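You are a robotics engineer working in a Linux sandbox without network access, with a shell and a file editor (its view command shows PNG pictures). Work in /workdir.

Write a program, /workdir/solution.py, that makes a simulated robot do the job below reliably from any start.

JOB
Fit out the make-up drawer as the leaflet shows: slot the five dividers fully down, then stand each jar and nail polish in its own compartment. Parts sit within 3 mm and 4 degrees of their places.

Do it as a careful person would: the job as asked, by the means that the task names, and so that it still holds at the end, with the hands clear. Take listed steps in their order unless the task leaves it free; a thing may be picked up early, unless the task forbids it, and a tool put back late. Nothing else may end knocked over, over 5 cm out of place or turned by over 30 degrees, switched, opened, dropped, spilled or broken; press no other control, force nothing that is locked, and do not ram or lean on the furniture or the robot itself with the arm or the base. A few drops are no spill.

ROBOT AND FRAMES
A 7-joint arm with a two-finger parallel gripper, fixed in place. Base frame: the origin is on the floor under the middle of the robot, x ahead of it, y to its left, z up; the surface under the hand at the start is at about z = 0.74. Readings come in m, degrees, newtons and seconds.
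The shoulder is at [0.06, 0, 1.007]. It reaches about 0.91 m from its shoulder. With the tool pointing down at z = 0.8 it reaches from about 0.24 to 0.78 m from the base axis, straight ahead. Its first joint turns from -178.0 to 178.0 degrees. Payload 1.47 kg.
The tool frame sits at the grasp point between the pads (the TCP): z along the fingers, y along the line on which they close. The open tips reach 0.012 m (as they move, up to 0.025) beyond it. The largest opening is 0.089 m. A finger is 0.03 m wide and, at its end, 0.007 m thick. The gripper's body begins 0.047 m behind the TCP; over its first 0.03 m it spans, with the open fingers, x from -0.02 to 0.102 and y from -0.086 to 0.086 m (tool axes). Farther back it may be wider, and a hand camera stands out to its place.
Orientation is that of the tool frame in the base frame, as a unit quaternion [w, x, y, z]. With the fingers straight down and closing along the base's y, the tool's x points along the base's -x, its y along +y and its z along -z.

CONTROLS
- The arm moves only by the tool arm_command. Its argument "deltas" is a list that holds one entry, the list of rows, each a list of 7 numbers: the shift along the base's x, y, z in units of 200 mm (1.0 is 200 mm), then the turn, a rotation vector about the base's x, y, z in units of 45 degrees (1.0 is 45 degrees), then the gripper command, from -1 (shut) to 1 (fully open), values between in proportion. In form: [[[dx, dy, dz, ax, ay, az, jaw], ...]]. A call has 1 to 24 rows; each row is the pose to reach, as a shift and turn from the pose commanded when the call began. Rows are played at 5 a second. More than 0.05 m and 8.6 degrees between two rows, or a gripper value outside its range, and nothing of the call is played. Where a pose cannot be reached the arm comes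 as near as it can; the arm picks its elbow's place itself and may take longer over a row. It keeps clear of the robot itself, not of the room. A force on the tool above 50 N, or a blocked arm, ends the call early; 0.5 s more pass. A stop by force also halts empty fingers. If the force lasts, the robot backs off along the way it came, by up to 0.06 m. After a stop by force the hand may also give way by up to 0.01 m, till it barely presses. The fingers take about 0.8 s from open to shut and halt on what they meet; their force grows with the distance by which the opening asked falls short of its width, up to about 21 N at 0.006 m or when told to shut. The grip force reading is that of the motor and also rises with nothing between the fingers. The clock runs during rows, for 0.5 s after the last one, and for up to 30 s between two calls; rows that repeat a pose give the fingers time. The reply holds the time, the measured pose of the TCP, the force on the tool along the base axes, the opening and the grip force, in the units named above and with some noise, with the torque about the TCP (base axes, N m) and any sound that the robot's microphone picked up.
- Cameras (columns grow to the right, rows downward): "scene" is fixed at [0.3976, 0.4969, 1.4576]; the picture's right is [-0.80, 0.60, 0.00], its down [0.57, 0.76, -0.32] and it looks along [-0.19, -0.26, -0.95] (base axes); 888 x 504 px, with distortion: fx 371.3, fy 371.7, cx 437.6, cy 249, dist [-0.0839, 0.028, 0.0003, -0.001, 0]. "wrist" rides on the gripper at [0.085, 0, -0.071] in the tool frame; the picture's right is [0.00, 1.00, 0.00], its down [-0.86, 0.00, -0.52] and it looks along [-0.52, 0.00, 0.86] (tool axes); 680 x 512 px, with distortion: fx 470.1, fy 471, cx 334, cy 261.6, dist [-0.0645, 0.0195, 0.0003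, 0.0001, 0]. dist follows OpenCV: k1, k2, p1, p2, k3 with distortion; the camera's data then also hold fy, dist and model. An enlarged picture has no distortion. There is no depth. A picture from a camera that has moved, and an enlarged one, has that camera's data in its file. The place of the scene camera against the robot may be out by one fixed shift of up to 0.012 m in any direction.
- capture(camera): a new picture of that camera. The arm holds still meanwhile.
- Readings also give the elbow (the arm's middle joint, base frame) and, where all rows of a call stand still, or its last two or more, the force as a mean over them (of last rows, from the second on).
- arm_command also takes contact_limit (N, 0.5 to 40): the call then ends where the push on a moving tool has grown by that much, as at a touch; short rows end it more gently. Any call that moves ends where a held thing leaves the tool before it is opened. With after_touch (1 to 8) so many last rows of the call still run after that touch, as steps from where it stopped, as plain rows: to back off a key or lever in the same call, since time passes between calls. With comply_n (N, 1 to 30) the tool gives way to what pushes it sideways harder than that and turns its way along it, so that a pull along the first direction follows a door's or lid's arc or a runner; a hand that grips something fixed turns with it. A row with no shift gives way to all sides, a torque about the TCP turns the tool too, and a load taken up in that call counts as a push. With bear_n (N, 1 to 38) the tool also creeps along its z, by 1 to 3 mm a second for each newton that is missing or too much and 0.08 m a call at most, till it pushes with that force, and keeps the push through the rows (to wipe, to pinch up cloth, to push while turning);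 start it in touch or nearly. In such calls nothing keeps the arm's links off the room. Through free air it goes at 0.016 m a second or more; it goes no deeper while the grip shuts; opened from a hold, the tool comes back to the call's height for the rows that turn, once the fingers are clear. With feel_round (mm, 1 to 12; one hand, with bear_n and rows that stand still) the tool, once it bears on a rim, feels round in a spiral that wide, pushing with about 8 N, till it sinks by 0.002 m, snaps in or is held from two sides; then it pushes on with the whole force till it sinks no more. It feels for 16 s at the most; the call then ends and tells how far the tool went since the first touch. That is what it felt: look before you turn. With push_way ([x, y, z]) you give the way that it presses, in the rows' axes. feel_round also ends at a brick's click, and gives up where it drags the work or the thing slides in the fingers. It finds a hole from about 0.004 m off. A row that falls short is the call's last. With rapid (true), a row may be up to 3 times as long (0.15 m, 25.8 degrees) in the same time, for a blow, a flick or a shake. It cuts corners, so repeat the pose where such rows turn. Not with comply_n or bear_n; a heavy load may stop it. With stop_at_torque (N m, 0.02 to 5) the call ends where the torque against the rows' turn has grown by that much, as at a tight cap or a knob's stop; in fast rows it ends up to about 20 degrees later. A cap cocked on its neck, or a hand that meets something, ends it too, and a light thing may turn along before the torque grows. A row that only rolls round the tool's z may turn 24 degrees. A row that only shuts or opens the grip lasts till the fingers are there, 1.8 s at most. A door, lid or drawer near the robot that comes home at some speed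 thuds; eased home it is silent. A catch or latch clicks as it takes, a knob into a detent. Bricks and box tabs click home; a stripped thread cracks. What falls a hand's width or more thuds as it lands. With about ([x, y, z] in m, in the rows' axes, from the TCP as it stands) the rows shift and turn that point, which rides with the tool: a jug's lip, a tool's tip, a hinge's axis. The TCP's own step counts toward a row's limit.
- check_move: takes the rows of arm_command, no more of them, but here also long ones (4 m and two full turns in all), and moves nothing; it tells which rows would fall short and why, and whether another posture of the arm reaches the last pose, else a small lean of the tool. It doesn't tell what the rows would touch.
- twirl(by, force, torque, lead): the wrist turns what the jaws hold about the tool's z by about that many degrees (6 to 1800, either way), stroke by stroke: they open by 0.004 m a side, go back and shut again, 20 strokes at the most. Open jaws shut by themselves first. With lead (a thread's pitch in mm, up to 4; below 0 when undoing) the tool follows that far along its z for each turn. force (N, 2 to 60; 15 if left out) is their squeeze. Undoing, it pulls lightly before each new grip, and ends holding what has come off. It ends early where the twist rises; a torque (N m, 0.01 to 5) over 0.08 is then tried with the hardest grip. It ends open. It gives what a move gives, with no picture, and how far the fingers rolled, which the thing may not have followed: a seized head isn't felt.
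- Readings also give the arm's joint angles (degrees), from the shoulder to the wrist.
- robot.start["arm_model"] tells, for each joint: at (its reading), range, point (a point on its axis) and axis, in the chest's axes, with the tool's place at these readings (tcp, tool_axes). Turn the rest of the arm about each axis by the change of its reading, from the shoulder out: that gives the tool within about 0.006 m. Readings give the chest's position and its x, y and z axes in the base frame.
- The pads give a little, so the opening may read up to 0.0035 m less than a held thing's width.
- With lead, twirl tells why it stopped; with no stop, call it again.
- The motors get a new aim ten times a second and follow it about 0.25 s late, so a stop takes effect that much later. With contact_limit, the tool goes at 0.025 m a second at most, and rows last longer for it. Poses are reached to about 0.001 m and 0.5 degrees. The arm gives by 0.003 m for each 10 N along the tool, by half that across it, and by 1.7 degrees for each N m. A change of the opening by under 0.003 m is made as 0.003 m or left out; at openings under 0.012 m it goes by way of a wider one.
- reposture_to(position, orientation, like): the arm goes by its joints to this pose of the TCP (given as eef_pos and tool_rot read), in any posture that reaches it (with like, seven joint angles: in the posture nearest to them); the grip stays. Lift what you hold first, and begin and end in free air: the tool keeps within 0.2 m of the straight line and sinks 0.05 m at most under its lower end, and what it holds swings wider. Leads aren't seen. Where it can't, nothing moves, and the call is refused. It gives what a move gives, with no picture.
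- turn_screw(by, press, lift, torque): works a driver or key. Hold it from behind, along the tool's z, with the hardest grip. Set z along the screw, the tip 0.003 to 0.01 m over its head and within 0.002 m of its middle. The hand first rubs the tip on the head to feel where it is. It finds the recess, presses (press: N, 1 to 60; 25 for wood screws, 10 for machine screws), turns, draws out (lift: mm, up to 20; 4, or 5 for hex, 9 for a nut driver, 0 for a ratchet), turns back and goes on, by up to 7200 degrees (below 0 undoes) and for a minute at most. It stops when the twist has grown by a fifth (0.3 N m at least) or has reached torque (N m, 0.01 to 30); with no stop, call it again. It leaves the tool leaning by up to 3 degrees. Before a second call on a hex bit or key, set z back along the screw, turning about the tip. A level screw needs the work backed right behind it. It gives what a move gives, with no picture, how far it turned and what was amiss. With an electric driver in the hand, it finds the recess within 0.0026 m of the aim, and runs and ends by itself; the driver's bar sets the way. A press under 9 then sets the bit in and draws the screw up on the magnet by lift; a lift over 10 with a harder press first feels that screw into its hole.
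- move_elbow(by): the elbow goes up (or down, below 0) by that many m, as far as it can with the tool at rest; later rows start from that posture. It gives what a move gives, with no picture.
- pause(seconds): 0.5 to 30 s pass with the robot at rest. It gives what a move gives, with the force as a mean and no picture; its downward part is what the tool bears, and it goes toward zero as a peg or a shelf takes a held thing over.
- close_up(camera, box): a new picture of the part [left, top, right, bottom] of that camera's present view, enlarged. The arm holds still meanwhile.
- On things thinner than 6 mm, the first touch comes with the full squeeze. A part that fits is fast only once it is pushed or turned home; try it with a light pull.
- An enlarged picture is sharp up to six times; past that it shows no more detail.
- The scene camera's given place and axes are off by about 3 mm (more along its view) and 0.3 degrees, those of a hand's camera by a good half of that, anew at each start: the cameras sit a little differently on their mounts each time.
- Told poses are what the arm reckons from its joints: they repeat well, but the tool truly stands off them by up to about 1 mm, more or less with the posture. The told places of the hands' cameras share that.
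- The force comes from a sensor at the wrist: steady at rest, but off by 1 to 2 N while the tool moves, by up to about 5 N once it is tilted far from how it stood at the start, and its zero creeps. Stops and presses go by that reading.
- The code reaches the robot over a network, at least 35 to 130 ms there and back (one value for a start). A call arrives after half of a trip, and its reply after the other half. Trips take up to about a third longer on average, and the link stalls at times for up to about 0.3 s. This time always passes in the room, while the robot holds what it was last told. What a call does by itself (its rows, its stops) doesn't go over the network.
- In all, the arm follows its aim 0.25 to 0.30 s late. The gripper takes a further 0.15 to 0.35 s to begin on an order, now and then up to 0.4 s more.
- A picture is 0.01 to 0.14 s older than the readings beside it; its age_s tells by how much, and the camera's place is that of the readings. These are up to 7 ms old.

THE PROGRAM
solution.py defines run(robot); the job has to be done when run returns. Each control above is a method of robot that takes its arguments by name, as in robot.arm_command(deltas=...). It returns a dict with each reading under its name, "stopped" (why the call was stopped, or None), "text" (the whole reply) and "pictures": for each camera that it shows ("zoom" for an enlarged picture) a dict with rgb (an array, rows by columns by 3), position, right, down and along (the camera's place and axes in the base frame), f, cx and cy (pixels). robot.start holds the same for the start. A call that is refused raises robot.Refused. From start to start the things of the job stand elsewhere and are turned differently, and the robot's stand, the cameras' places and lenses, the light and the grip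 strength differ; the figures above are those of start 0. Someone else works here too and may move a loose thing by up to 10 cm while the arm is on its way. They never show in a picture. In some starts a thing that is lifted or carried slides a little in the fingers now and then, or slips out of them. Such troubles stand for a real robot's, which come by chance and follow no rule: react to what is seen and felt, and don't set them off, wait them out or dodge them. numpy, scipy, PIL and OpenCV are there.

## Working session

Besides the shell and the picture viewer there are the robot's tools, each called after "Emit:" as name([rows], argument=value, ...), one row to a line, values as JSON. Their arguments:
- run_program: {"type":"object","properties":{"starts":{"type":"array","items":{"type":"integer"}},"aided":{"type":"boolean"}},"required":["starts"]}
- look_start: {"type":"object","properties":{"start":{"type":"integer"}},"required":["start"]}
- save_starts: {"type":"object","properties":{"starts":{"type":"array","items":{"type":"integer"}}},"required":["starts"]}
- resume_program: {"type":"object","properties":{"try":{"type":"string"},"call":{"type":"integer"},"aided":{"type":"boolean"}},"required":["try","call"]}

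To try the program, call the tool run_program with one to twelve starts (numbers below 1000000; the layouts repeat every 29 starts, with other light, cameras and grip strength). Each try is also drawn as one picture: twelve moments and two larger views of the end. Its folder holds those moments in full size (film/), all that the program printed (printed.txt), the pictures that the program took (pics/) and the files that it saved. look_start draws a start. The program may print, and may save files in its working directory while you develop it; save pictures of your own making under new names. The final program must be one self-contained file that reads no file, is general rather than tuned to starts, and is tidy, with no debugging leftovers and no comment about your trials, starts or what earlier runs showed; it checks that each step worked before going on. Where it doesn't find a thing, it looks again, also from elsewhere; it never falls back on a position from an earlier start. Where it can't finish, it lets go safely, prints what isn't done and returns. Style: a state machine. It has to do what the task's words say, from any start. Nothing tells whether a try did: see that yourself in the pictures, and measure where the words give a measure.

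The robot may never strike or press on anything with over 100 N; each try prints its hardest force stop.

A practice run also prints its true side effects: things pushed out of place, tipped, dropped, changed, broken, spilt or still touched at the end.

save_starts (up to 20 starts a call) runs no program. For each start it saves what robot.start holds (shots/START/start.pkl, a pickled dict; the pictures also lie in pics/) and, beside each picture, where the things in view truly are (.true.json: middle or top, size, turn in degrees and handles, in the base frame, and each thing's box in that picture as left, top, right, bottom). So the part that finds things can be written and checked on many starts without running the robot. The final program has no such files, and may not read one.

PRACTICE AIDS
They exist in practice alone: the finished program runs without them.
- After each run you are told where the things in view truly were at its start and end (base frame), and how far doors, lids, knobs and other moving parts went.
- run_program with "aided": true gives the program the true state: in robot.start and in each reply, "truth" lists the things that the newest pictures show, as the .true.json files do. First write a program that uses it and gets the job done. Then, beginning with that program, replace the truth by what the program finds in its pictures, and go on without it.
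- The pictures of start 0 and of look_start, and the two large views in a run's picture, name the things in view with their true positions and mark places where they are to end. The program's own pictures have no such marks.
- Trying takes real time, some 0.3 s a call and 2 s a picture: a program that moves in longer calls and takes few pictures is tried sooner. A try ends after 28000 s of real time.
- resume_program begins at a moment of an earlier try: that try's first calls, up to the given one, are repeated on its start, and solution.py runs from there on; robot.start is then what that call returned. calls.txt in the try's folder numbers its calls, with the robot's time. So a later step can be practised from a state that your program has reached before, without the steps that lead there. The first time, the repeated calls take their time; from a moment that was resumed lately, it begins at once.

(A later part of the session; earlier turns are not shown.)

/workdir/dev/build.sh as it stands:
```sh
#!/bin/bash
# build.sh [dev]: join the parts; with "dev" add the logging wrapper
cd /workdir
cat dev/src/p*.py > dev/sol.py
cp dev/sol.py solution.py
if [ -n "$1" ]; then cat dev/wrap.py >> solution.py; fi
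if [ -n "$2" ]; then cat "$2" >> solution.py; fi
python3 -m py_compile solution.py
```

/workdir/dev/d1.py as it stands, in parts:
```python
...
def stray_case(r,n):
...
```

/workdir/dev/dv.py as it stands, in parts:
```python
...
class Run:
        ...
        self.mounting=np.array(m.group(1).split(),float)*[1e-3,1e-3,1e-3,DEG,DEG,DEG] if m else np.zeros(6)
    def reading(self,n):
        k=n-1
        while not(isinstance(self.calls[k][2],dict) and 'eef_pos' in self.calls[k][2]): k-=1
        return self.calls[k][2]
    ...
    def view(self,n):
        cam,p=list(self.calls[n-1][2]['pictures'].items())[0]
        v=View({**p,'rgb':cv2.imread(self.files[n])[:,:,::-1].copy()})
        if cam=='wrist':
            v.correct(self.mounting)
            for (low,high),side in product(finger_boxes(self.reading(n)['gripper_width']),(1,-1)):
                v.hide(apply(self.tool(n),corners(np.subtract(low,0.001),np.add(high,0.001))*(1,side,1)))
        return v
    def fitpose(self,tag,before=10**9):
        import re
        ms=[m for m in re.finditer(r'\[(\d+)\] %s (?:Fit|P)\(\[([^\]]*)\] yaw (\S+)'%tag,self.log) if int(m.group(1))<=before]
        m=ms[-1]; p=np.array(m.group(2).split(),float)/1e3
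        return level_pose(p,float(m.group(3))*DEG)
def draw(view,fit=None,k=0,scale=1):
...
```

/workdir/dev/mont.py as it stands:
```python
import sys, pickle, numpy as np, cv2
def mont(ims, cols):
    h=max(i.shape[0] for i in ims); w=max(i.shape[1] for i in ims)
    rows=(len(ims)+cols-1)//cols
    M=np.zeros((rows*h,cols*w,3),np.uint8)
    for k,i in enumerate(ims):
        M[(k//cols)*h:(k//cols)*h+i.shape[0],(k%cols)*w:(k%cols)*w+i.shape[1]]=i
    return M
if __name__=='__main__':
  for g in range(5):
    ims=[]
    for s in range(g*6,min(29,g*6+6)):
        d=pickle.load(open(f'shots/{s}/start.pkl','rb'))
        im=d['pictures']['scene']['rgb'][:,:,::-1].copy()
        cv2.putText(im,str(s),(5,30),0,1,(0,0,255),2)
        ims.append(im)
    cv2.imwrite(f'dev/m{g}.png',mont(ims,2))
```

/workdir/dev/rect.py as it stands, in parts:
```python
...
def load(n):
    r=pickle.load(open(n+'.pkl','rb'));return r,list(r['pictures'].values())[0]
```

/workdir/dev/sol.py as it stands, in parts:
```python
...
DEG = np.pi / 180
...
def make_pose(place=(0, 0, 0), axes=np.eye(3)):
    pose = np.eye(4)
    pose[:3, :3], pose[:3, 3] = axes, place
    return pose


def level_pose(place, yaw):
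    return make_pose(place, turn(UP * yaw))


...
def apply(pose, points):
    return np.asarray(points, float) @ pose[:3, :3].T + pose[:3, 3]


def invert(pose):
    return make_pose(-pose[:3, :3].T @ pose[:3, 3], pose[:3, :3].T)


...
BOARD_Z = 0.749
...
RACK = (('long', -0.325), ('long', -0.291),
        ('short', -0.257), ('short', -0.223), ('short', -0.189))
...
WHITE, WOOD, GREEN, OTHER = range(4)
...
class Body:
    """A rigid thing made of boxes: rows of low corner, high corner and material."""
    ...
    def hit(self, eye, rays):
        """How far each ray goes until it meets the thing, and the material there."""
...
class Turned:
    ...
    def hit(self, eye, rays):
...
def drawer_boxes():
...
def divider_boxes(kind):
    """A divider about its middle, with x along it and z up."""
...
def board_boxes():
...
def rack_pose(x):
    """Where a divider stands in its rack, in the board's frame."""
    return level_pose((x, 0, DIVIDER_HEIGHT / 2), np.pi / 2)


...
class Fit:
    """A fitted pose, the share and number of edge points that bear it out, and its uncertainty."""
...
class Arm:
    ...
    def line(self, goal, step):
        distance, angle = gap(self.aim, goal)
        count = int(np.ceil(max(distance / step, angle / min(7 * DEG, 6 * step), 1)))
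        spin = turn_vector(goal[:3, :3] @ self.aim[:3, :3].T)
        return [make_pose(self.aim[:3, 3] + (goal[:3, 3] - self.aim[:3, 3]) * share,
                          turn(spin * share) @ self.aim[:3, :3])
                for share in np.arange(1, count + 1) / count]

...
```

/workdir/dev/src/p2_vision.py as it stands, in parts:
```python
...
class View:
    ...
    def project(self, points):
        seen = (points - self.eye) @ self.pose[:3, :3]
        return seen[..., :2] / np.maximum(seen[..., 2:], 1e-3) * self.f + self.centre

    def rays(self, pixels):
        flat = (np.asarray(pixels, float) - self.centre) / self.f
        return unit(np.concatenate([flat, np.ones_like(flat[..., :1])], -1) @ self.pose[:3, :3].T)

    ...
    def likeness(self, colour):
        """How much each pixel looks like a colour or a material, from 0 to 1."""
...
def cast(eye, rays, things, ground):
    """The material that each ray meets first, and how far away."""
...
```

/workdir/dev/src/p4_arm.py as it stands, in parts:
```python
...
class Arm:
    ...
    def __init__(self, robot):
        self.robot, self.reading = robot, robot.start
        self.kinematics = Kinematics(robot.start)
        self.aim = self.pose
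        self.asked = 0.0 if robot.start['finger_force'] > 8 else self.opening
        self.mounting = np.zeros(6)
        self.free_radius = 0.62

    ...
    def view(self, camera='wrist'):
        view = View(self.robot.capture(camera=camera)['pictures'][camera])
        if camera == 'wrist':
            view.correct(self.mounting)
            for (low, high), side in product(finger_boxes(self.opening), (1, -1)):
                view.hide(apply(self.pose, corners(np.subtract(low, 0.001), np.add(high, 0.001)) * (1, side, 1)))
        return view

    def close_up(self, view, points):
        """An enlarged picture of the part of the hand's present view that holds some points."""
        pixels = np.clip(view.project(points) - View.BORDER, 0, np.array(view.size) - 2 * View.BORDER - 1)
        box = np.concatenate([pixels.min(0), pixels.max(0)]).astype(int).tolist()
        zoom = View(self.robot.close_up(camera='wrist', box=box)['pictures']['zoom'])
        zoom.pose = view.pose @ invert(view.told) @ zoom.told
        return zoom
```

```bash
cd /workdir; cat dev/src/p2_vision.py
```

```text
# ---------------------------------------------------------------- pictures

# Hue (degrees), its tolerance, and the range of saturation.
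COLOURS = {'pink': (341, 20, 0.17, 0.56), 'blue': (213, 15, 0.38, 1.1),
           'yellow': (52, 11, 0.42, 1.1), 'red': (358, 14, 0.56, 1.1),
           'purple': (270, 26, 0.33, 1.1), 'teal': (174, 22, 0.47, 1.1),
           WOOD: (32, 15, 0.58, 1.5), GREEN: (150, 55, 0.09, 0.48)}

# Mixes of red, green and blue that are higher on the first material than on the second.
CONTRAST = {(WHITE, WOOD): (-0.45, 0, 1), (WHITE, GREEN): (1, -0.6, 0), (WOOD, GREEN): (1, -1, 0)}


def ramp(value, middle, width):
    return np.clip((value - middle) / width + 0.5, 0, 1)


class View:
    """A picture freed of distortion, with its camera. `hidden` marks pixels of no use."""
    BORDER = 20

    def __init__(self, picture):
        f, cx, cy = picture['f'], picture['cx'], picture['cy']
        lens = np.array([[f, 0, cx], [0, picture.get('fy', f), cy], [0, 0, 1]])
        self.f, self.centre = f, np.array([cx, cy]) + self.BORDER
        flat = np.array([[f, 0, self.centre[0]], [0, f, self.centre[1]], [0, 0, 1]])
        height, width = picture['rgb'].shape[:2]
        self.size = (width + 2 * self.BORDER, height + 2 * self.BORDER)
        x, y = cv2.initUndistortRectifyMap(lens, np.array(picture.get('dist', np.zeros(5)), float),
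                                           None, flat, self.size, cv2.CV_32FC1)
        self.rgb = cv2.remap(picture['rgb'].astype(np.float32), x, y, cv2.INTER_CUBIC,
                             borderMode=cv2.BORDER_REPLICATE).clip(0, 255)
        self.hidden = ((x < 1) | (y < 1) | (x > width - 2) | (y > height - 2)).astype(np.uint8)
        left, _, right = np.linalg.svd(np.column_stack([picture[k] for k in ('right', 'down', 'along')]))
        self.told = make_pose(picture['position'], left @ right)
        self.pose = self.told
        self._maps = {}

    def correct(self, mounting):
        self.pose = nudge(self.told, mounting)

    @property
    def eye(self):
        return self.pose[:3, 3]

    def project(self, points):
        seen = (points - self.eye) @ self.pose[:3, :3]
        return seen[..., :2] / np.maximum(seen[..., 2:], 1e-3) * self.f + self.centre

    def rays(self, pixels):
        flat = (np.asarray(pixels, float) - self.centre) / self.f
        return unit(np.concatenate([flat, np.ones_like(flat[..., :1])], -1) @ self.pose[:3, :3].T)

    def on_level(self, pixels, z):
        rays = self.rays(pixels)
        return self.eye + rays * (z - self.eye[2]) / np.minimum(rays[..., 2:], -1e-3)

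    @staticmethod
    def sample(image, pixels, outside=0.0):
        grid = pixels.reshape(pixels.shape[0], -1, 2).astype(np.float32)
        values = cv2.remap(image, grid, None, cv2.INTER_LINEAR, borderValue=(outside,) * 3)
        return values.reshape(pixels.shape[:-1] + image.shape[2:])

    def shows(self, pixels):
        return self.sample(self.hidden, pixels, 1) == 0

    def outline(self, points):
        """The convex outline of some points in the picture."""
        return cv2.convexHull(self.project(points).clip(-2e4, 2e4).astype(np.float32))[:, 0]

    def hide(self, points):
        cv2.fillConvexPoly(self.hidden, self.outline(points).round().astype(np.int32), 1)

    @cached_property
    def hsv(self):
        return cv2.split(cv2.cvtColor(cv2.GaussianBlur(self.rgb, (0, 0), 0.8) / 255, cv2.COLOR_RGB2HSV))

    @cached_property
    def darkness(self):
        return -0.6 * np.log(cv2.GaussianBlur(self.rgb, (0, 0), 0.6).max(2) + 12)

    def likeness(self, colour):
        """How much each pixel looks like a colour or a material, from 0 to 1."""
        if colour not in self._maps:
            hue, saturation, value = self.hsv
            if colour == WHITE:
                like = ramp(-saturation, -0.30, 0.12) * ramp(value, 0.45, 0.6) * (1 - self.likeness(GREEN))
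            else:
                middle, tolerance, low, high = COLOURS[colour]
                if colour == WOOD:  # light makes wood paler, and shade makes white browner
                    saturation = saturation + 0.34 * value
                off = abs((hue - middle + 180) % 360 - 180)
                like = (ramp(-off, -tolerance, 6) * ramp(saturation, low, 0.08)
                        * ramp(-saturation, -high, 0.08) * ramp(value, 0.08, 0.05))
            self._maps[colour] = like.astype(np.float32)
        return self._maps[colour]


# ---------------------------------------------------------------- fitting models to pictures

def cast(eye, rays, things, ground):
    """The material that each ray meets first, and how far away."""
    material = np.full(len(rays), ground)
    distance = (TABLE_Z - eye[2]) / np.minimum(rays[:, 2], -1e-3)
    for thing in things:
        far, kind = thing.hit(eye, rays)
        nearer = far < distance
        material[nearer], distance[nearer] = kind[nearer], far[nearer]
    return material, distance


def search_level(view, start, pattern, reach, yaws, step):
    """Try a grid of level poses round `start`; return the best and its score (0 to 1).

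    pattern(pose) lists pairs of an image and the points where that image should be bright."""
    span = np.arange(-reach, reach + step / 2, step)
    shifts = np.array([(x, y, 0) for x, y in product(span, span) if np.hypot(x, y) <= reach + step / 2])
    moved = (shifts @ view.pose[:3, :3]).astype(np.float32)
    best = (start, 0.0)
    for yaw in yaws:
        pose, scores = start @ level_pose((0, 0, 0), yaw), []
        for image, points in pattern(pose):
            spots = ((points - view.eye) @ view.pose[:3, :3]).astype(np.float32) + moved[:, None]
            pixels = spots[..., :2] / np.maximum(spots[..., 2:], 1e-3) * view.f + view.centre
            scores.append(view.sample(image, pixels, 0.35).mean(1))
        score = np.mean(scores, 0)
        if score.max() > best[1]:
            best = (shifted(pose, shifts[score.argmax()]), float(score.max()))
    return best


def search_body(view, body, reach, yaws, step, ground):
    """search_level for a thing made of boxes, by the colours of its materials."""
    low, high = body.boxes[:, :3].min(0), body.boxes[:, 3:6].max(0)
    margin = np.array([0.03, 0.03, 0])
    aims = np.random.default_rng(0).uniform(low - margin, high + margin, (2000, 3))
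    blur = max(0.5, 0.4 * step * view.f / np.linalg.norm(body.pose[:3, 3] - view.eye))
    images = {m: cv2.GaussianBlur(np.where(view.hidden, np.float32(0.35), view.likeness(m)), (0, 0), blur)
              for m in (WHITE, WOOD, GREEN)}

    def pattern(pose):
        rays = unit(apply(pose, aims) - view.eye)
        material, distance = cast(view.eye, rays, [body.at(pose)], ground)
        points = view.eye + rays * distance[:, None]
        return [(image, points[material == m][:160]) for m, image in images.items() if (material == m).sum() > 10]
    return search_level(view, body.pose, pattern, reach, yaws, step)


def seek_body(view, body, reach, yaw_reach, ground=GREEN):
    """search_body from coarse to fine."""
    step, yaw_step = np.clip(reach / 12, 0.004, 0.014), min(10 * DEG, yaw_reach / 3)
    pose, _ = search_body(view, body, reach, np.arange(-yaw_reach, yaw_reach * 1.01, yaw_step), step, ground)
    pose, _ = search_body(view, body.at(pose), 2 * step, np.linspace(-1, 1, 7) * yaw_step, step / 2.5, ground)
    return search_body(view, body.at(pose), 0.005, np.linspace(-1.5, 1.5, 7) * DEG, 0.001, ground)


def seek_drawer(view):
    """Search all of the arm's range that a view shows for the drawer, its front toward the robot."""
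    best = (None, 0.0)
    for azimuth in np.arange(-180, 180, 30) * DEG:
        seed = level_pose(0.57 * heading(azimuth) + BOARD_Z * UP, azimuth - np.pi / 2)
        if view.shows(view.project(apply(seed, [(0, 0, 0), (0, 0.15, 0), (0, -0.15, 0)]))).any():
            best = max(best, seek_body(view, Body(drawer_boxes(), seed), 0.24, 90 * DEG), key=lambda b: b[1])
    pose, score = best
    if pose is not None and pose[:2, 1] @ pose[:2, 3] < 0:
        pose = pose @ level_pose((0, 0, 0), np.pi)
    return pose, score


@lru_cache(maxsize=32)
def edge_points(boxes, spacing=0.006):
    """Points along the edges of the boxes, the edges' directions, and weights."""
    boxes, points, ways, weights = np.array(boxes), [], [], []
    for box, axis in product(boxes[boxes[:, 6] != OTHER], range(3)):
        length = box[3 + axis] - box[axis]
        if length > 0.012:
            along, weight = np.linspace(0.004, length - 0.004, int(length / spacing)), 1.0
        elif axis == 1 and np.all(boxes[:, 6] == WOOD):
            along, weight = [length / 2], 2.0
        else:
            continue
        for t, corner in product(along, product((0, 1), repeat=2)):
            share = np.insert(np.array(corner, float), axis, t / length)
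            points.append(box[:3] + share * (box[3:6] - box[:3]))
            ways.append(np.eye(3)[axis])
            weights.append(weight)
    return np.array(points), np.array(ways), np.array(weights)


def profiles(view, image, pixels, normals, reach):
    """An image's values on short lines across an outline, at half-pixel steps."""
    steps = np.arange(-reach - 1, reach + 1.01, 0.5)
    along = normals[:, ::-1] * (1, -1)
    grid = (pixels[:, None, None] + normals[:, None, None] * steps[:, None, None]
            + along[:, None, None] * np.array([-1.5, -0.5, 0.5, 1.5])[:, None])
    return view.sample(image, grid).mean(2), steps


def steepest(values, steps):
    """Where each profile rises most, and how much; nothing if that is at one of its ends."""
    rise = values[:, 4:] - values[:, :-4] + values[:, 3:-1] - values[:, 1:-3]
    rows, peak = np.arange(len(rise)), rise.argmax(1)
    inner = np.clip(peak, 1, rise.shape[1] - 2)
    a, b, c = rise[rows, inner - 1], rise[rows, inner], rise[rows, inner + 1]
    place = steps[2:-2][inner] + np.clip(0.25 * (a - c) / np.minimum(a - 2 * b + c, -1e-6), -0.5, 0.5)
    return place, np.where(peak == inner, b, 0.0)


@dataclass
class Marks:
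    """Edge points of a model, each with the spot and normal found for it in a view."""
    view: View
    points: np.ndarray
    pixels: np.ndarray
    normals: np.ndarray
    weights: np.ndarray
    expected: int
    slack: float = 1.5

    def misses(self, pose):
        return ((self.view.project(apply(pose, self.points)) - self.pixels) * self.normals).sum(1)


def box_marks(view, body, others, reach):
    """Look for the edges of a thing made of boxes where it stands out against another material."""
    points, ways, weights = edge_points(tuple(map(tuple, body.boxes)))
    world = apply(body.pose, points)
    pixels = view.project(world)
    along = view.project(apply(body.pose, points + ways * 0.001)) - pixels
    normals = unit(along)[:, ::-1] * (-1, 1)
    keep = ((np.linalg.norm(along, axis=1) > 0.25) & view.shows(pixels + normals * (reach + 2))
            & view.shows(pixels - normals * (reach + 2)))
    sides = {}
    for offset in (-0.3, 0.3, -2.5, 2.5):
        rays = view.rays(pixels[keep] + normals[keep] * offset)
        material, distance = np.full(len(keep), OTHER), np.zeros(len(keep))
        material[keep], distance[keep] = cast(view.eye, rays, [body, *others], WHITE)
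        sides[offset] = material, distance
        keep &= material != OTHER
        if offset == 0.3:
            depth = np.minimum(distance, sides[-0.3][1]) - np.linalg.norm(world - view.eye, axis=1)
            keep &= (material != sides[-0.3][0]) & (abs(depth) < 0.002) & (abs(distance - sides[-0.3][1]) > 0.003)
        elif abs(offset) > 1:
            keep &= material == sides[np.sign(offset) * 0.3][0]
    points, pixels, normals, weights = points[keep], pixels[keep], normals[keep], weights[keep]
    if not keep.any():
        return Marks(view, points, pixels, normals, weights, 0)
    mixes = np.array([CONTRAST[b, a] if (b, a) in CONTRAST else -np.array(CONTRAST[a, b])
                      for a, b in zip(sides[-0.3][0][keep], sides[0.3][0][keep])])
    colours, steps = profiles(view, view.rgb, pixels, normals, reach)
    place, rise = steepest((colours * mixes[:, None]).sum(2), steps)
    found = rise > 10
    pixels = pixels + normals * place[:, None]
    return Marks(view, points[found], pixels[found], normals[found], weights[found], len(found))


def outline_points(view, pose, rings, count):
    """Points of a turned part that make its outline in a view, their pixels and inward normals."""
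    points = ring_points(rings)
    pixels = view.project(apply(pose, points))
    loop = cv2.convexHull(pixels.astype(np.float32), returnPoints=False)[:, 0]
    loop = np.append(loop, loop[0])
    sides = np.diff(pixels[loop], axis=0)
    run = np.concatenate([[0], np.cumsum(np.linalg.norm(sides, axis=1))])
    at = np.linspace(0, run[-1], count, endpoint=False)
    points = np.column_stack([np.interp(at, run, column) for column in points[loop].T])
    normals = unit(sides)[np.searchsorted(run, at, 'right') - 1][:, ::-1] * (-1, 1)
    return points, view.project(apply(pose, points)), normals


def in_sight(view, item, points, normals, others, cover):
    """Which points of an item's edge are hidden neither by other things nor by the rings `cover`."""
    world = apply(item.pose, points)
    pixels = view.project(world)
    keep = view.shows(pixels + normals * 3) & view.shows(pixels - normals * 3)
    for offset in (-1.5, 1.5):
        distance = cast(view.eye, view.rays(pixels + normals * offset), others, OTHER)[1]
        keep &= distance > np.linalg.norm(world - view.eye, axis=1) - 0.008
    if cover:
        outline = view.outline(apply(item.pose, ring_points(cover)))
        keep &= [cv2.pointPolygonTest(outline, tuple(p), True) < -2.5 for p in pixels.tolist()]
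    return keep


def outline_marks(view, item, others, reach):
    """Look for the outline of an item's coloured body and of its black cap."""
    parts, found, expected = SHAPES[item.kind], [], 0
    from_top = apply(invert(item.pose), view.eye)[2] > parts[0][-1][0]
    for index, rings in enumerate(parts):
        rings = rings if index else tuple((z, radius - GLOSS[item.kind]) for z, radius in rings)
        points, pixels, normals = outline_points(view, item.pose, rings, 36 if index else 60)
        cover = parts[1 - index] if len(parts) > 1 and not (index and from_top) else None
        keep = in_sight(view, item, points, normals, others, cover)
        if keep.any():
            points, pixels, normals = points[keep], pixels[keep], normals[keep]
            image = view.darkness if index else view.likeness(item.colour)
            place, rise = steepest(*profiles(view, image, pixels, normals, reach))
            pixels = pixels + normals * place[:, None]
            good = (rise > 0.3) & view.shows(pixels - normals * 2)
            found.append(np.column_stack([points, pixels, normals, np.full(len(good), 1 - index / 2)])[good])
            expected += len(good)
    rows = np.vstack(found or [np.zeros((0, 8))])
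    return Marks(view, rows[:, :3], rows[:, 3:5], rows[:, 5:7], rows[:, 7], expected, 2.2)


def rim_marks(view, item, others, reach):
    """Look for the upper rim of a standing item's body, which is sharper than its outline."""
    body, *cap = SHAPES[item.kind]
    points = ring_points((body[-2],))
    pixels = view.project(apply(item.pose, points))
    normals = unit(np.roll(pixels, -1, 0) - np.roll(pixels, 1, 0))[:, ::-1] * (-1, 1)
    keep = in_sight(view, item, points, normals, others, cap and cap[0])
    colours, steps = profiles(view, np.sqrt(view.rgb), pixels, normals, reach)
    mixes = unit(colours[:, -2:].mean(1) - colours[:, :2].mean(1))
    place, rise = steepest((colours * mixes[:, None]).sum(2), steps)
    found = keep & (rise > 1)
    pixels = pixels + normals * place[:, None]
    return Marks(view, points[found], pixels[found], normals[found], np.ones(found.sum()), keep.sum())


@dataclass
class Fit:
    """A fitted pose, the share and number of edge points that bear it out, and its uncertainty."""
    pose: np.ndarray
    support: float = 0.0
    count: int = 0
    sigma: np.ndarray = field(default_factory=lambda: np.ones(6))
    marks: list = field(default_factory=list)


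def solve(misses, start, spread, scale):
    """Robust least squares with a prior round zero. Returns the values and their uncertainty."""
    def terms(x):
        r = misses(x * spread) / scale
        return np.concatenate([np.sign(r) * np.sqrt(np.log1p(r * r)), x])
    result = least_squares(terms, start / spread, method='lm', max_nfev=30 * len(start))
    return result.x * spread, np.sqrt(np.diag(np.linalg.inv(result.jac.T @ result.jac))) * spread


def fit_thing(views, thing, spread, others=(), reaches=(7, 4, 2.5, 2), find_marks=None):
    """Fit a thing's edges to the views; `spread` tells how far each part of its pose may be off."""
    find_marks = find_marks or (box_marks if isinstance(thing, Body) else outline_marks)
    spread, change = np.array(spread), np.zeros(6)
    for reach in reaches:
        guess = thing.at(nudge(thing.pose, change))
        marks = [find_marks(view, guess, others, reach) for view in views]
        if sum(len(m.points) for m in marks) < 12:
            return Fit(thing.pose)

        def misses(change):
            pose = nudge(thing.pose, change)
            return np.concatenate([m.misses(pose) * m.weights for m in marks])
        change, sigma = solve(misses, change, spread, max(0.7, reach / 3))
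    pose = nudge(thing.pose, change)
    count = int(sum((abs(m.misses(pose)) < m.slack).sum() for m in marks))
    return Fit(pose, count / sum(m.expected for m in marks), count, sigma, marks)


def calibrate(fits):
    """The hand camera's error of mounting, from fits of a level body in several views."""
    groups, anchors = [], []
    for fit in fits:
        if not anchors or gap(fit.pose, anchors[-1])[0] > 0.012 or gap(fit.pose, anchors[-1])[1] > 1.5 * DEG:
            anchors.append(level_pose((*fit.pose[:2, 3], BOARD_Z), yaw_of(fit.pose)))
        groups.append(len(anchors) - 1)
    spread = np.concatenate([[0.002] * 3, [0.2 * DEG] * 3, [0.01, 0.01, 0.02] * len(anchors),
                             [0.0002] * 3 * len(fits)])

    def misses(x):
        places = x[6:6 + 3 * len(anchors)].reshape(-1, 3)
        slack = x[6 + 3 * len(anchors):].reshape(-1, 3)
        terms = []
        for fit, group, shift in zip(fits, groups, slack):
            marks = fit.marks[0]
            marks.view.correct(x[:6])
            pose = anchors[group] @ level_pose((*places[group, :2], 0), places[group, 2])
            terms.append(marks.misses(shifted(pose, shift)))
        return np.concatenate(terms)
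    return solve(misses, np.zeros(len(spread)), spread, 1.0)[0][:6]
```

```bash
cd /workdir; grep -n "WOOD: " dev/src_old4/p2_vision.py; cat > /tmp/a.py <<'E'
import sys; sys.path.insert(0,'dev')
from dv import *
ims=[]
for d in ('020_start1','020_start20','020_start5'):
    r=Run('runs/'+d); v=r.view(4)
    ims+=[draw(v),(np.dstack([v.likeness(WHITE),v.likeness(GREEN),v.likeness(WOOD)])*255).astype(np.uint8)]
    h,s,val=v.hsv
    D=r.fitpose('seek',4)
    for nm,p in (('floor',(0,0,0.006)),('floor2',(0.1,0.07,0.006)),('wall',(0.138,0,0.068)),('liner',(0.03,0.095,0.05)),('green',(0.22,0,0)),('table',(0,0.25,-0.009))):
        q=v.project(apply(D,p)).round().astype(int); print(d,nm,h[q[1],q[0]].round(),s[q[1],q[0]].round(2),val[q[1],q[0]].round(2))
cv2.imwrite('dev/m0.png',cv2.resize(mont(ims,2),None,fx=.6,fy=.6,interpolation=cv2.INTER_AREA))
E
python3 /tmp/a.py
```

```text
8:           WOOD: (30, 15, 0.38, 1.1), GREEN: (150, 55, 0.09, 0.48)}
020_start1 floor 48.0 0.13 0.48
020_start1 floor2 191.0 0.08 0.69
020_start1 wall 186.0 0.06 0.82
020_start1 liner 37.0 0.33 0.43
020_start1 green 259.0 0.56 0.49
020_start1 table 161.0 0.06 0.49
020_start20 floor 49.0 0.08 0.51
020_start20 floor2 209.0 0.13 0.83
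020_start20 wall 206.0 0.1 1.0
020_start20 liner 34.0 0.35 0.5
020_start20 green 183.0 0.28 0.37
020_start20 table 201.0 0.08 0.83
020_start5 floor 30.0 0.18 0.58
020_start5 floor2 260.0 0.02 0.85
020_start5 wall 317.0 0.01 0.97
020_start5 liner 30.0 0.24 0.66
020_start5 green 177.0 0.2 0.32
020_start5 table 50.0 0.06 0.56
```

View /workdir/dev/m0.png

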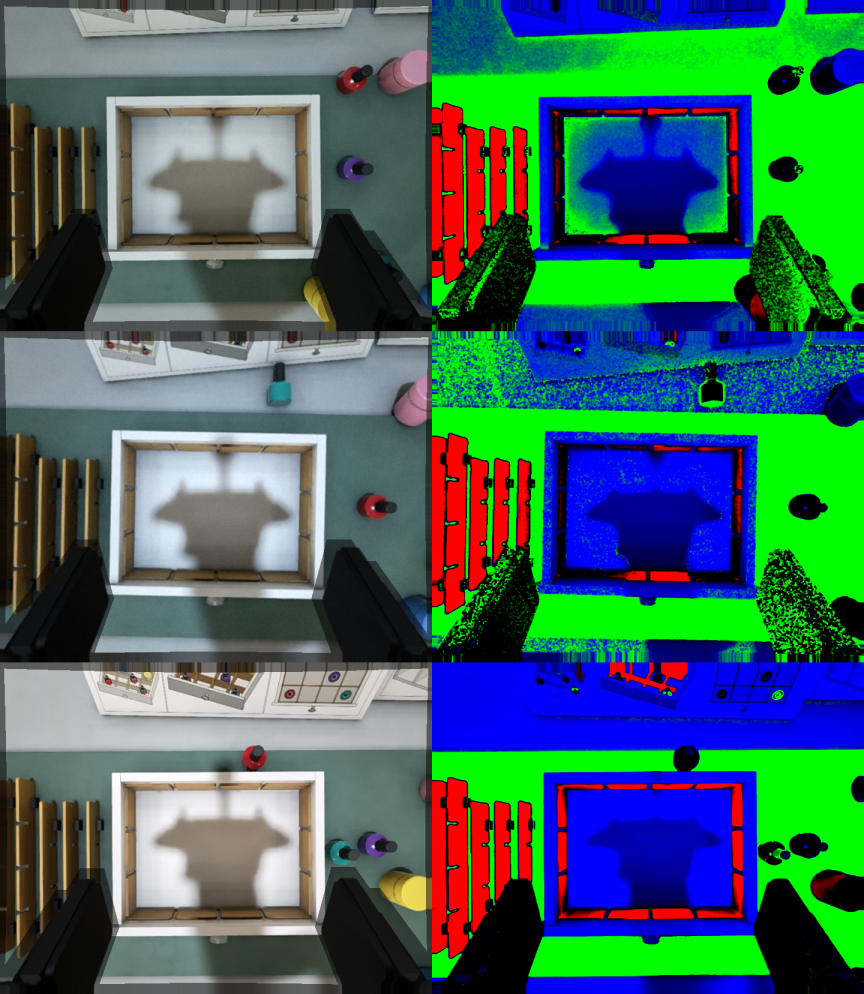

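```bash
cd /workdir; ls runs | awk -F_ '{print $1}' | uniq -c | tr '\n' ' '; du -sh runs; df -h . | tail -1; cat > dev/e1.py <<'E'
import sys; sys.path.insert(0,'dev')
from dv import *
def tint(rgb):
    s=cv2.blur(rgb.astype(np.float32),(5,5))[::4,::4].reshape(-1,3)
    s=s[s.max(1)<250]
    b=s[s.min(1)>=np.percentile(s.min(1),90)]
    return np.median(b,0)
if __name__=='__main__':
  seen=set()
  for d in sorted(glob.glob('runs/0[0-9]*_start*')):
    k=int(d.split('start')[1].split('_')[0])
    if k in seen or not os.path.exists(d+'/calls.pkl'): continue
    try: r=Run(d)
    except Exception as e: continue
    ns=[n for n in sorted(r.files) if 'wrist' in r.files[n]]
    if len(ns)<4: continue
    seen.add(k)
    f=lambda t:'%3.0f r%.2f b%.2f'%(t[1],t[0]/t[1],t[2]/t[1])
    print('%4d'%k,'|'.join(f(tint(x)) for x in [r.start['pictures']['scene']['rgb'],r.start['pictures']['wrist']['rgb']]+[cv2.imread(r.files[n])[:,:,::-1] for n in ns[:3]+ns[-1:]]))
E
python3 dev/e1.py
```

```text
      1 002       1 004       1 005       1 006       1 007       1 008       1 010       1 011      12 012       3 013       3 014       8 015       8 016      12 017       4 018       4 019       6 020 2.2G	runs
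/dev/vda        252G  3.8G   78G   5% /
  16 186 r0.96 b1.02|195 r0.98 b1.02|203 r0.97 b1.04|209 r0.97 b1.05|189 r0.97 b1.04|153 r0.96 b1.04
   0 194 r1.03 b0.99|203 r1.03 b0.98|219 r1.03 b0.98|221 r1.03 b0.98|227 r1.03 b0.98|202 r1.03 b0.98
  12 192 r1.02 b1.01|219 r1.00 b1.02|196 r1.01 b1.02|212 r1.00 b1.02|201 r1.01 b1.02|185 r1.00 b1.03
  18 204 r1.02 b0.99|212 r1.00 b0.99|217 r1.00 b0.99|231 r1.00 b1.00|218 r1.00 b1.00|204 r1.00 b1.00
  20 193 r0.99 b1.01|190 r0.95 b1.05|213 r0.94 b1.06|214 r0.94 b1.06|222 r0.94 b1.06|207 r0.92 b1.07
  23 218 r1.01 b0.99|166 r1.02 b1.01|203 r0.97 b1.03|211 r0.96 b1.03|208 r0.97 b1.03|196 r0.96 b1.04
  28 186 r1.00 b1.01|194 r1.03 b0.97|222 r1.03 b0.97|208 r1.02 b0.98|212 r1.02 b0.98|157 r1.03 b0.97
   3 167 r1.03 b0.98|196 r1.01 b1.01|182 r1.00 b1.01|206 r1.00 b1.01|205 r1.01 b1.01|163 r1.01 b1.01
   5 215 r0.97 b0.99|241 r1.01 b1.01|234 r1.01 b1.00|233 r1.01 b1.00|236 r1.00 b1.01|194 r1.00 b1.02
   7 204 r1.01 b0.97|210 r1.01 b0.98|225 r1.00 b0.98|231 r0.99 b0.99|218 r0.99 b0.99|200 r1.00 b0.99
   8 184 r0.98 b0.99|236 r1.00 b1.00|230 r0.99 b1.01|231 r0.99 b1.02|234 r0.99 b1.01|240 r0.99 b1.01
   9 196 r1.00 b0.99|196 r1.01 b0.99|178 r1.01 b0.98|196 r1.00 b0.99|178 r1.01 b0.99|176 r1.00 b0.99
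 116 198 r1.03 b0.96|219 r1.02 b1.00|212 r1.02 b1.00|191 r1.02 b1.00|228 r1.02 b1.00|160 r1.04 b0.97
 119 183 r1.16 b0.92|187 r1.05 b0.99|183 r1.05 b0.98|206 r1.05 b0.99|209 r1.04 b0.99|149 r1.04 b0.97
 125 226 r1.02 b1.01|186 r0.96 b1.05|224 r0.97 b1.04|223 r0.97 b1.06|228 r0.97 b1.04|166 r0.96 b1.10
 128 195 r1.03 b0.98|184 r1.01 b0.98|225 r1.00 b1.01|211 r1.00 b1.01|230 r1.00 b1.01|212 r1.00 b1.00
 134 181 r1.02 b0.98|214 r1.03 b0.98|220 r1.02 b0.98|202 r1.03 b0.98|206 r1.02 b0.99|193 r1.03 b0.97
 139 191 r1.02 b0.98|206 r1.04 b0.98|211 r1.04 b0.98|197 r1.04 b0.98|219 r1.03 b0.99|170 r1.06 b0.94
 144 197 r1.00 b1.01|213 r0.98 b1.00|204 r0.98 b1.00|214 r0.98 b1.00|210 r0.98 b1.00|200 r0.99 b0.99
 150 201 r1.04 b0.98|209 r1.01 b1.00|219 r1.00 b1.01|210 r1.00 b1.01|206 r1.00 b1.01|204 r1.08 b0.98
 174 194 r1.03 b1.00|192 r1.00 b1.01|226 r1.00 b1.00|219 r1.00 b1.02|229 r0.99 b1.02|205 r1.00 b1.00
 177 180 r1.01 b0.97|199 r1.02 b0.98|198 r1.02 b0.98|194 r1.02 b0.98|223 r1.02 b0.99|151 r1.04 b0.99
 183 189 r1.04 b0.97|156 r1.06 b0.90|196 r1.03 b0.95|193 r1.03 b0.94|214 r1.02 b0.95|160 r1.08 b0.92
 186 202 r0.99 b1.00|140 r0.99 b1.04|204 r1.01 b1.03|207 r1.01 b1.03|219 r1.01 b1.03|162 r1.01 b1.08
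 192 205 r0.97 b1.01|208 r0.98 b1.03|184 r0.99 b1.04|212 r0.98 b1.03|227 r0.99 b1.03|201 r0.98 b1.03
 194 201 r0.98 b1.02|213 r1.02 b0.98|205 r1.02 b0.99|225 r1.02 b0.99|220 r1.02 b0.99|173 r1.01 b1.03
 197 207 r1.03 b1.01|192 r1.01 b1.05|233 r1.00 b1.02|229 r1.00 b1.02|233 r0.99 b1.03|204 r0.98 b1.06
 202 185 r1.02 b0.98|189 r1.05 b1.00|180 r1.04 b1.00|183 r1.04 b1.00|169 r1.04 b1.01|151 r1.06 b1.01
   1 192 r0.94 b1.03|212 r0.95 b1.01|195 r0.95 b1.01|194 r0.95 b1.01|212 r0.95 b1.01|216 r0.95 b1.00
   2 171 r1.04 b0.97|209 r1.00 b0.99|211 r1.00 b1.00|210 r1.00 b0.99|224 r0.99 b1.00|206 r1.01 b0.98
```

```bash
cd /workdir; cp -r dev/src dev/src_old5; python3 - <<'E'
p='dev/src/p2_vision.py'; s=open(p).read()
s=s.replace('''class View:
    """A picture freed of distortion, with its camera. `hidden` marks pixels of no use."""
    BORDER = 20

    def __init__(self, picture):''','''def white_balance(picture):
    """Gains for red, green and blue that make the brightest parts of a picture grey."""
    colours = cv2.blur(picture['rgb'].astype(np.float32), (5, 5))[::4, ::4].reshape(-1, 3)
    colours = colours[colours.max(1) < 250]
    white = np.median(colours[colours.min(1) >= np.percentile(colours.min(1), 90)], axis=0)
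    return np.minimum(white.max() / white, 1.15)


class View:
    """A picture freed of distortion, with its camera. `hidden` marks pixels of no use."""
    BORDER = 20

    def __init__(self, picture, gains):''')
s=s.replace("cv2.remap(picture['rgb'].astype(np.float32), x, y,","cv2.remap((picture['rgb'] * gains).astype(np.float32), x, y,")
open(p,'w').write(s)
p='dev/src/p4_arm.py'; s=open(p).read()
s=s.replace("""        self.mounting = np.zeros(6)
""","""        self.mounting, self.gains = np.zeros(6), {}
""")
s=s.replace("""        view = View(self.robot.capture(camera=camera)['pictures'][camera])
""","""        picture = self.robot.capture(camera=camera)['pictures'][camera]
        view = View(picture, self.gains.setdefault(camera, white_balance(picture)))
""")
s=s.replace("['pictures']['zoom'])","['pictures']['zoom'], self.gains['wrist'])")
open(p,'w').write(s)
p='dev/dv.py'; s=open(p).read()
s=s.replace("""        v=View({**p,'rgb':cv2.imread(self.files[n])[:,:,::-1].copy()})
""","""        v=View({**p,'rgb':cv2.imread(self.files[n])[:,:,::-1].copy()},self.gains('scene' if cam=='scene' else 'wrist') if Run.WB else 1.0)
""")
s=s.replace("""    def reading(self,n):""","""    WB=True
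    def gains(self,cam):
        g=self.__dict__.setdefault('_g',{})
        if cam not in g: g[cam]=white_balance({'rgb':cv2.imread([self.files[n] for n in sorted(self.files) if cam in self.files[n]][0])[:,:,::-1]})
        return g[cam]
    def reading(self,n):""")
s+='''
def all_runs(first=12):
    seen=set()
    for d in sorted(glob.glob('runs/[0-9]*_start*'),reverse=True):
        k=int(d.split('start')[1].split('_')[0])
        if k in seen or int(d[5:8])<first or not os.path.exists(d+'/calls.pkl'): continue
        r=Run(d)
        if 'board Fit' not in r.log and k not in (1,): continue
        seen.add(k); r.k=k; yield r
'''
open(p,'w').write(s)
E
dev/build.sh; cat > dev/e2.py <<'E'
import sys; sys.path.insert(0,'dev')
from dv import *
S={}
for r in all_runs():
    if 'board Fit' in r.log:
        nb=int(re.search(r'\[(\d+)\] board Fit',r.log).group(1)); D=r.fitpose('drawer',nb); B=r.fitpose('board')
        ns=[int(x) for x in re.findall(r'\[(\d+)\] drawer Fit',r.log) if int(x)<=nb]+[nb]
    else:
        D=level_pose((0.2955,0.5275,0),-46.3*DEG); B=D@make_pose((0,-0.023,0)); ns=[4]
    D[2,3]=B[2,3]=BOARD_Z
    things=[Body(drawer_boxes(),D),Body(board_boxes(),B)]+[Body(divider_boxes(k),B@rack_pose(x)) for k,x in RACK]
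    for n in sorted(set(ns)):
        Run.WB=False; v0=r.view(n); Run.WB=True; v=r.view(n)
        grid=np.stack(np.meshgrid(np.arange(0,v.size[0],3),np.arange(0,v.size[1],3)),-1); rays=v.rays(grid.reshape(-1,2))
        mat,dep=cast(v.eye,rays,things,OTHER); P=apply(invert(D),v.eye+rays*dep[:,None])
        cls=np.where((mat==WOOD)&(P[:,0]<-0.15),4,mat); cls[(mat==GREEN)&((P[:,0]>0.14)|(abs(P[:,1])>0.1))]=OTHER
        cls=cls.reshape(grid.shape[:2]).astype(np.uint8)
        ok=(cv2.erode(cls,np.ones((3,3)))==cv2.dilate(cls,np.ones((3,3))))&(cv2.dilate(v.hidden,np.ones((25,25)))[::3,::3]==0)
        for c in (0,1,2,4):
            m=ok&(cls==c)
            S.setdefault((r.k,c),[]).append(np.stack([np.dstack(x.hsv)[::3,::3][m] for x in (v0,v)]))
S={k:np.concatenate(v,1) for k,v in S.items()}
pickle.dump(S,open('/tmp/S.pkl','wb'))
for c,nm in ((0,'white'),(1,'liner'),(4,'divider'),(2,'green')):
  for wb in (0,1):
    Q=np.array([np.percentile(S[k][wb],(10,50,90),axis=0) for k in S if k[1]==c and S[k].shape[1]>50])
    print(nm,wb,len(Q),' | '.join('%s '%a+' '.join('%.2f..%.2f'%(Q[:,j,i].min(),Q[:,j,i].max()) if i else '%d..%d'%(Q[:,j,i].min(),Q[:,j,i].max()) for j in range(3)) for i,a in enumerate('hsv')))
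E
python3 dev/e2.py
```

```text
white 0 30 h 6..46 18..236 26..354 | s 0.00..0.07 0.03..0.15 0.13..0.25 | v 0.34..0.51 0.58..0.85 0.78..1.00
white 1 30 h 23..33 31..187 204..283 | s 0.00..0.01 0.02..0.07 0.16..0.24 | v 0.34..0.51 0.58..0.85 0.78..1.00
liner 0 30 h 27..34 29..37 31..39 | s 0.33..0.54 0.42..0.65 0.51..0.73 | v 0.23..0.36 0.35..0.50 0.46..0.67
liner 1 30 h 29..31 31..33 33..35 | s 0.36..0.51 0.46..0.62 0.54..0.72 | v 0.23..0.36 0.35..0.51 0.46..0.67
divider 0 30 h 26..34 30..37 34..42 | s 0.43..0.63 0.62..0.79 0.66..0.83 | v 0.11..0.18 0.19..0.29 0.35..0.64
divider 1 30 h 28..34 31..36 37..40 | s 0.46..0.63 0.63..0.77 0.67..0.82 | v 0.11..0.19 0.19..0.29 0.36..0.64
green 0 30 h 61..165 104..187 117..195 | s 0.10..0.26 0.14..0.28 0.26..0.37 | v 0.03..0.21 0.19..0.34 0.29..0.49
green 1 30 h 68..159 130..180 141..190 | s 0.14..0.22 0.18..0.24 0.26..0.39 | v 0.03..0.22 0.20..0.34 0.30..0.50
```

```bash
cd /workdir; cat > dev/e3.py <<'E'
import sys; sys.path.insert(0,'dev')
from d1 import *
S=pickle.load(open('/tmp/S.pkl','rb'))
F=[]
for d in sorted(glob.glob('runs/01[89]_*')+glob.glob('runs/020_*')):
    r=Run(d); last=None
    for m in re.finditer(r'\[(\d+)\] stray Fit.* sup (\S+) ',r.log):
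        n=int(m.group(1))
        if float(m.group(2))<0.8: continue
        pl,kind,stands,dr,k=stray_case(r,n); P=pl.item.pose
        if last is not None and np.linalg.norm(last-P[:3,3])<0.004: continue
        last=P[:3,3]
        for q in [q for q in sorted(r.files) if q<=n][-3:]:
            v=r.view(q)
            grid=np.stack(np.meshgrid(np.arange(0,v.size[0],2),np.arange(0,v.size[1],2)),-1); rays=v.rays(grid.reshape(-1,2))
            a=pl.item.hit(v.eye,rays)[0]; idx=np.isfinite(a); mk=np.zeros(len(a),bool)
            if not idx.any(): continue
            mk[idx]=cast(v.eye,rays[idx],pl.things,OTHER)[1]>a[idx]
            mk=(cv2.erode(mk.reshape(grid.shape[:2]).astype(np.uint8),np.ones((3,3)))>0)&(cv2.dilate(v.hidden,np.ones((25,25)))[::2,::2]==0)
            F.append(np.dstack(v.hsv)[::2,::2][mk])
F=np.vstack(F)
def hist(X,a,b):
    sc={0:120,1:1,2:1}
    H=np.histogram2d(X[:,b]/sc[b],X[:,a]/sc[a],bins=200,range=[[0,1],[0,1]])[0]
    return np.clip(np.log1p(H/len(X)*2e5)/6,0,1)[::-1]
W=np.vstack([S[k][1] for k in S if k[1]==0]); L=np.vstack([S[k][1] for k in S if k[1] in(1,4)])
W=W[(abs(W[:,0]-32)<15)]
ims=[]
for a,b in ((2,1),(0,1)):
    im=cv2.resize((np.dstack([hist(W,a,b),hist(F,a,b),hist(L,a,b)])*255).astype(np.uint8),None,fx=2.5,fy=2.5,interpolation=cv2.INTER_NEAREST)
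    for t in range(1,10): im[t*50,::4]=200; im[::4,t*50]=200
    if a==2: cv2.line(im,(0,int(500-.58*500)),(500,int(500-.24*500)),(255,255,255),1)
    ims.append(im)
cv2.imwrite('dev/m0.png',np.hstack(ims))
E
python3 dev/e3.py
```

```text
(no output)
```

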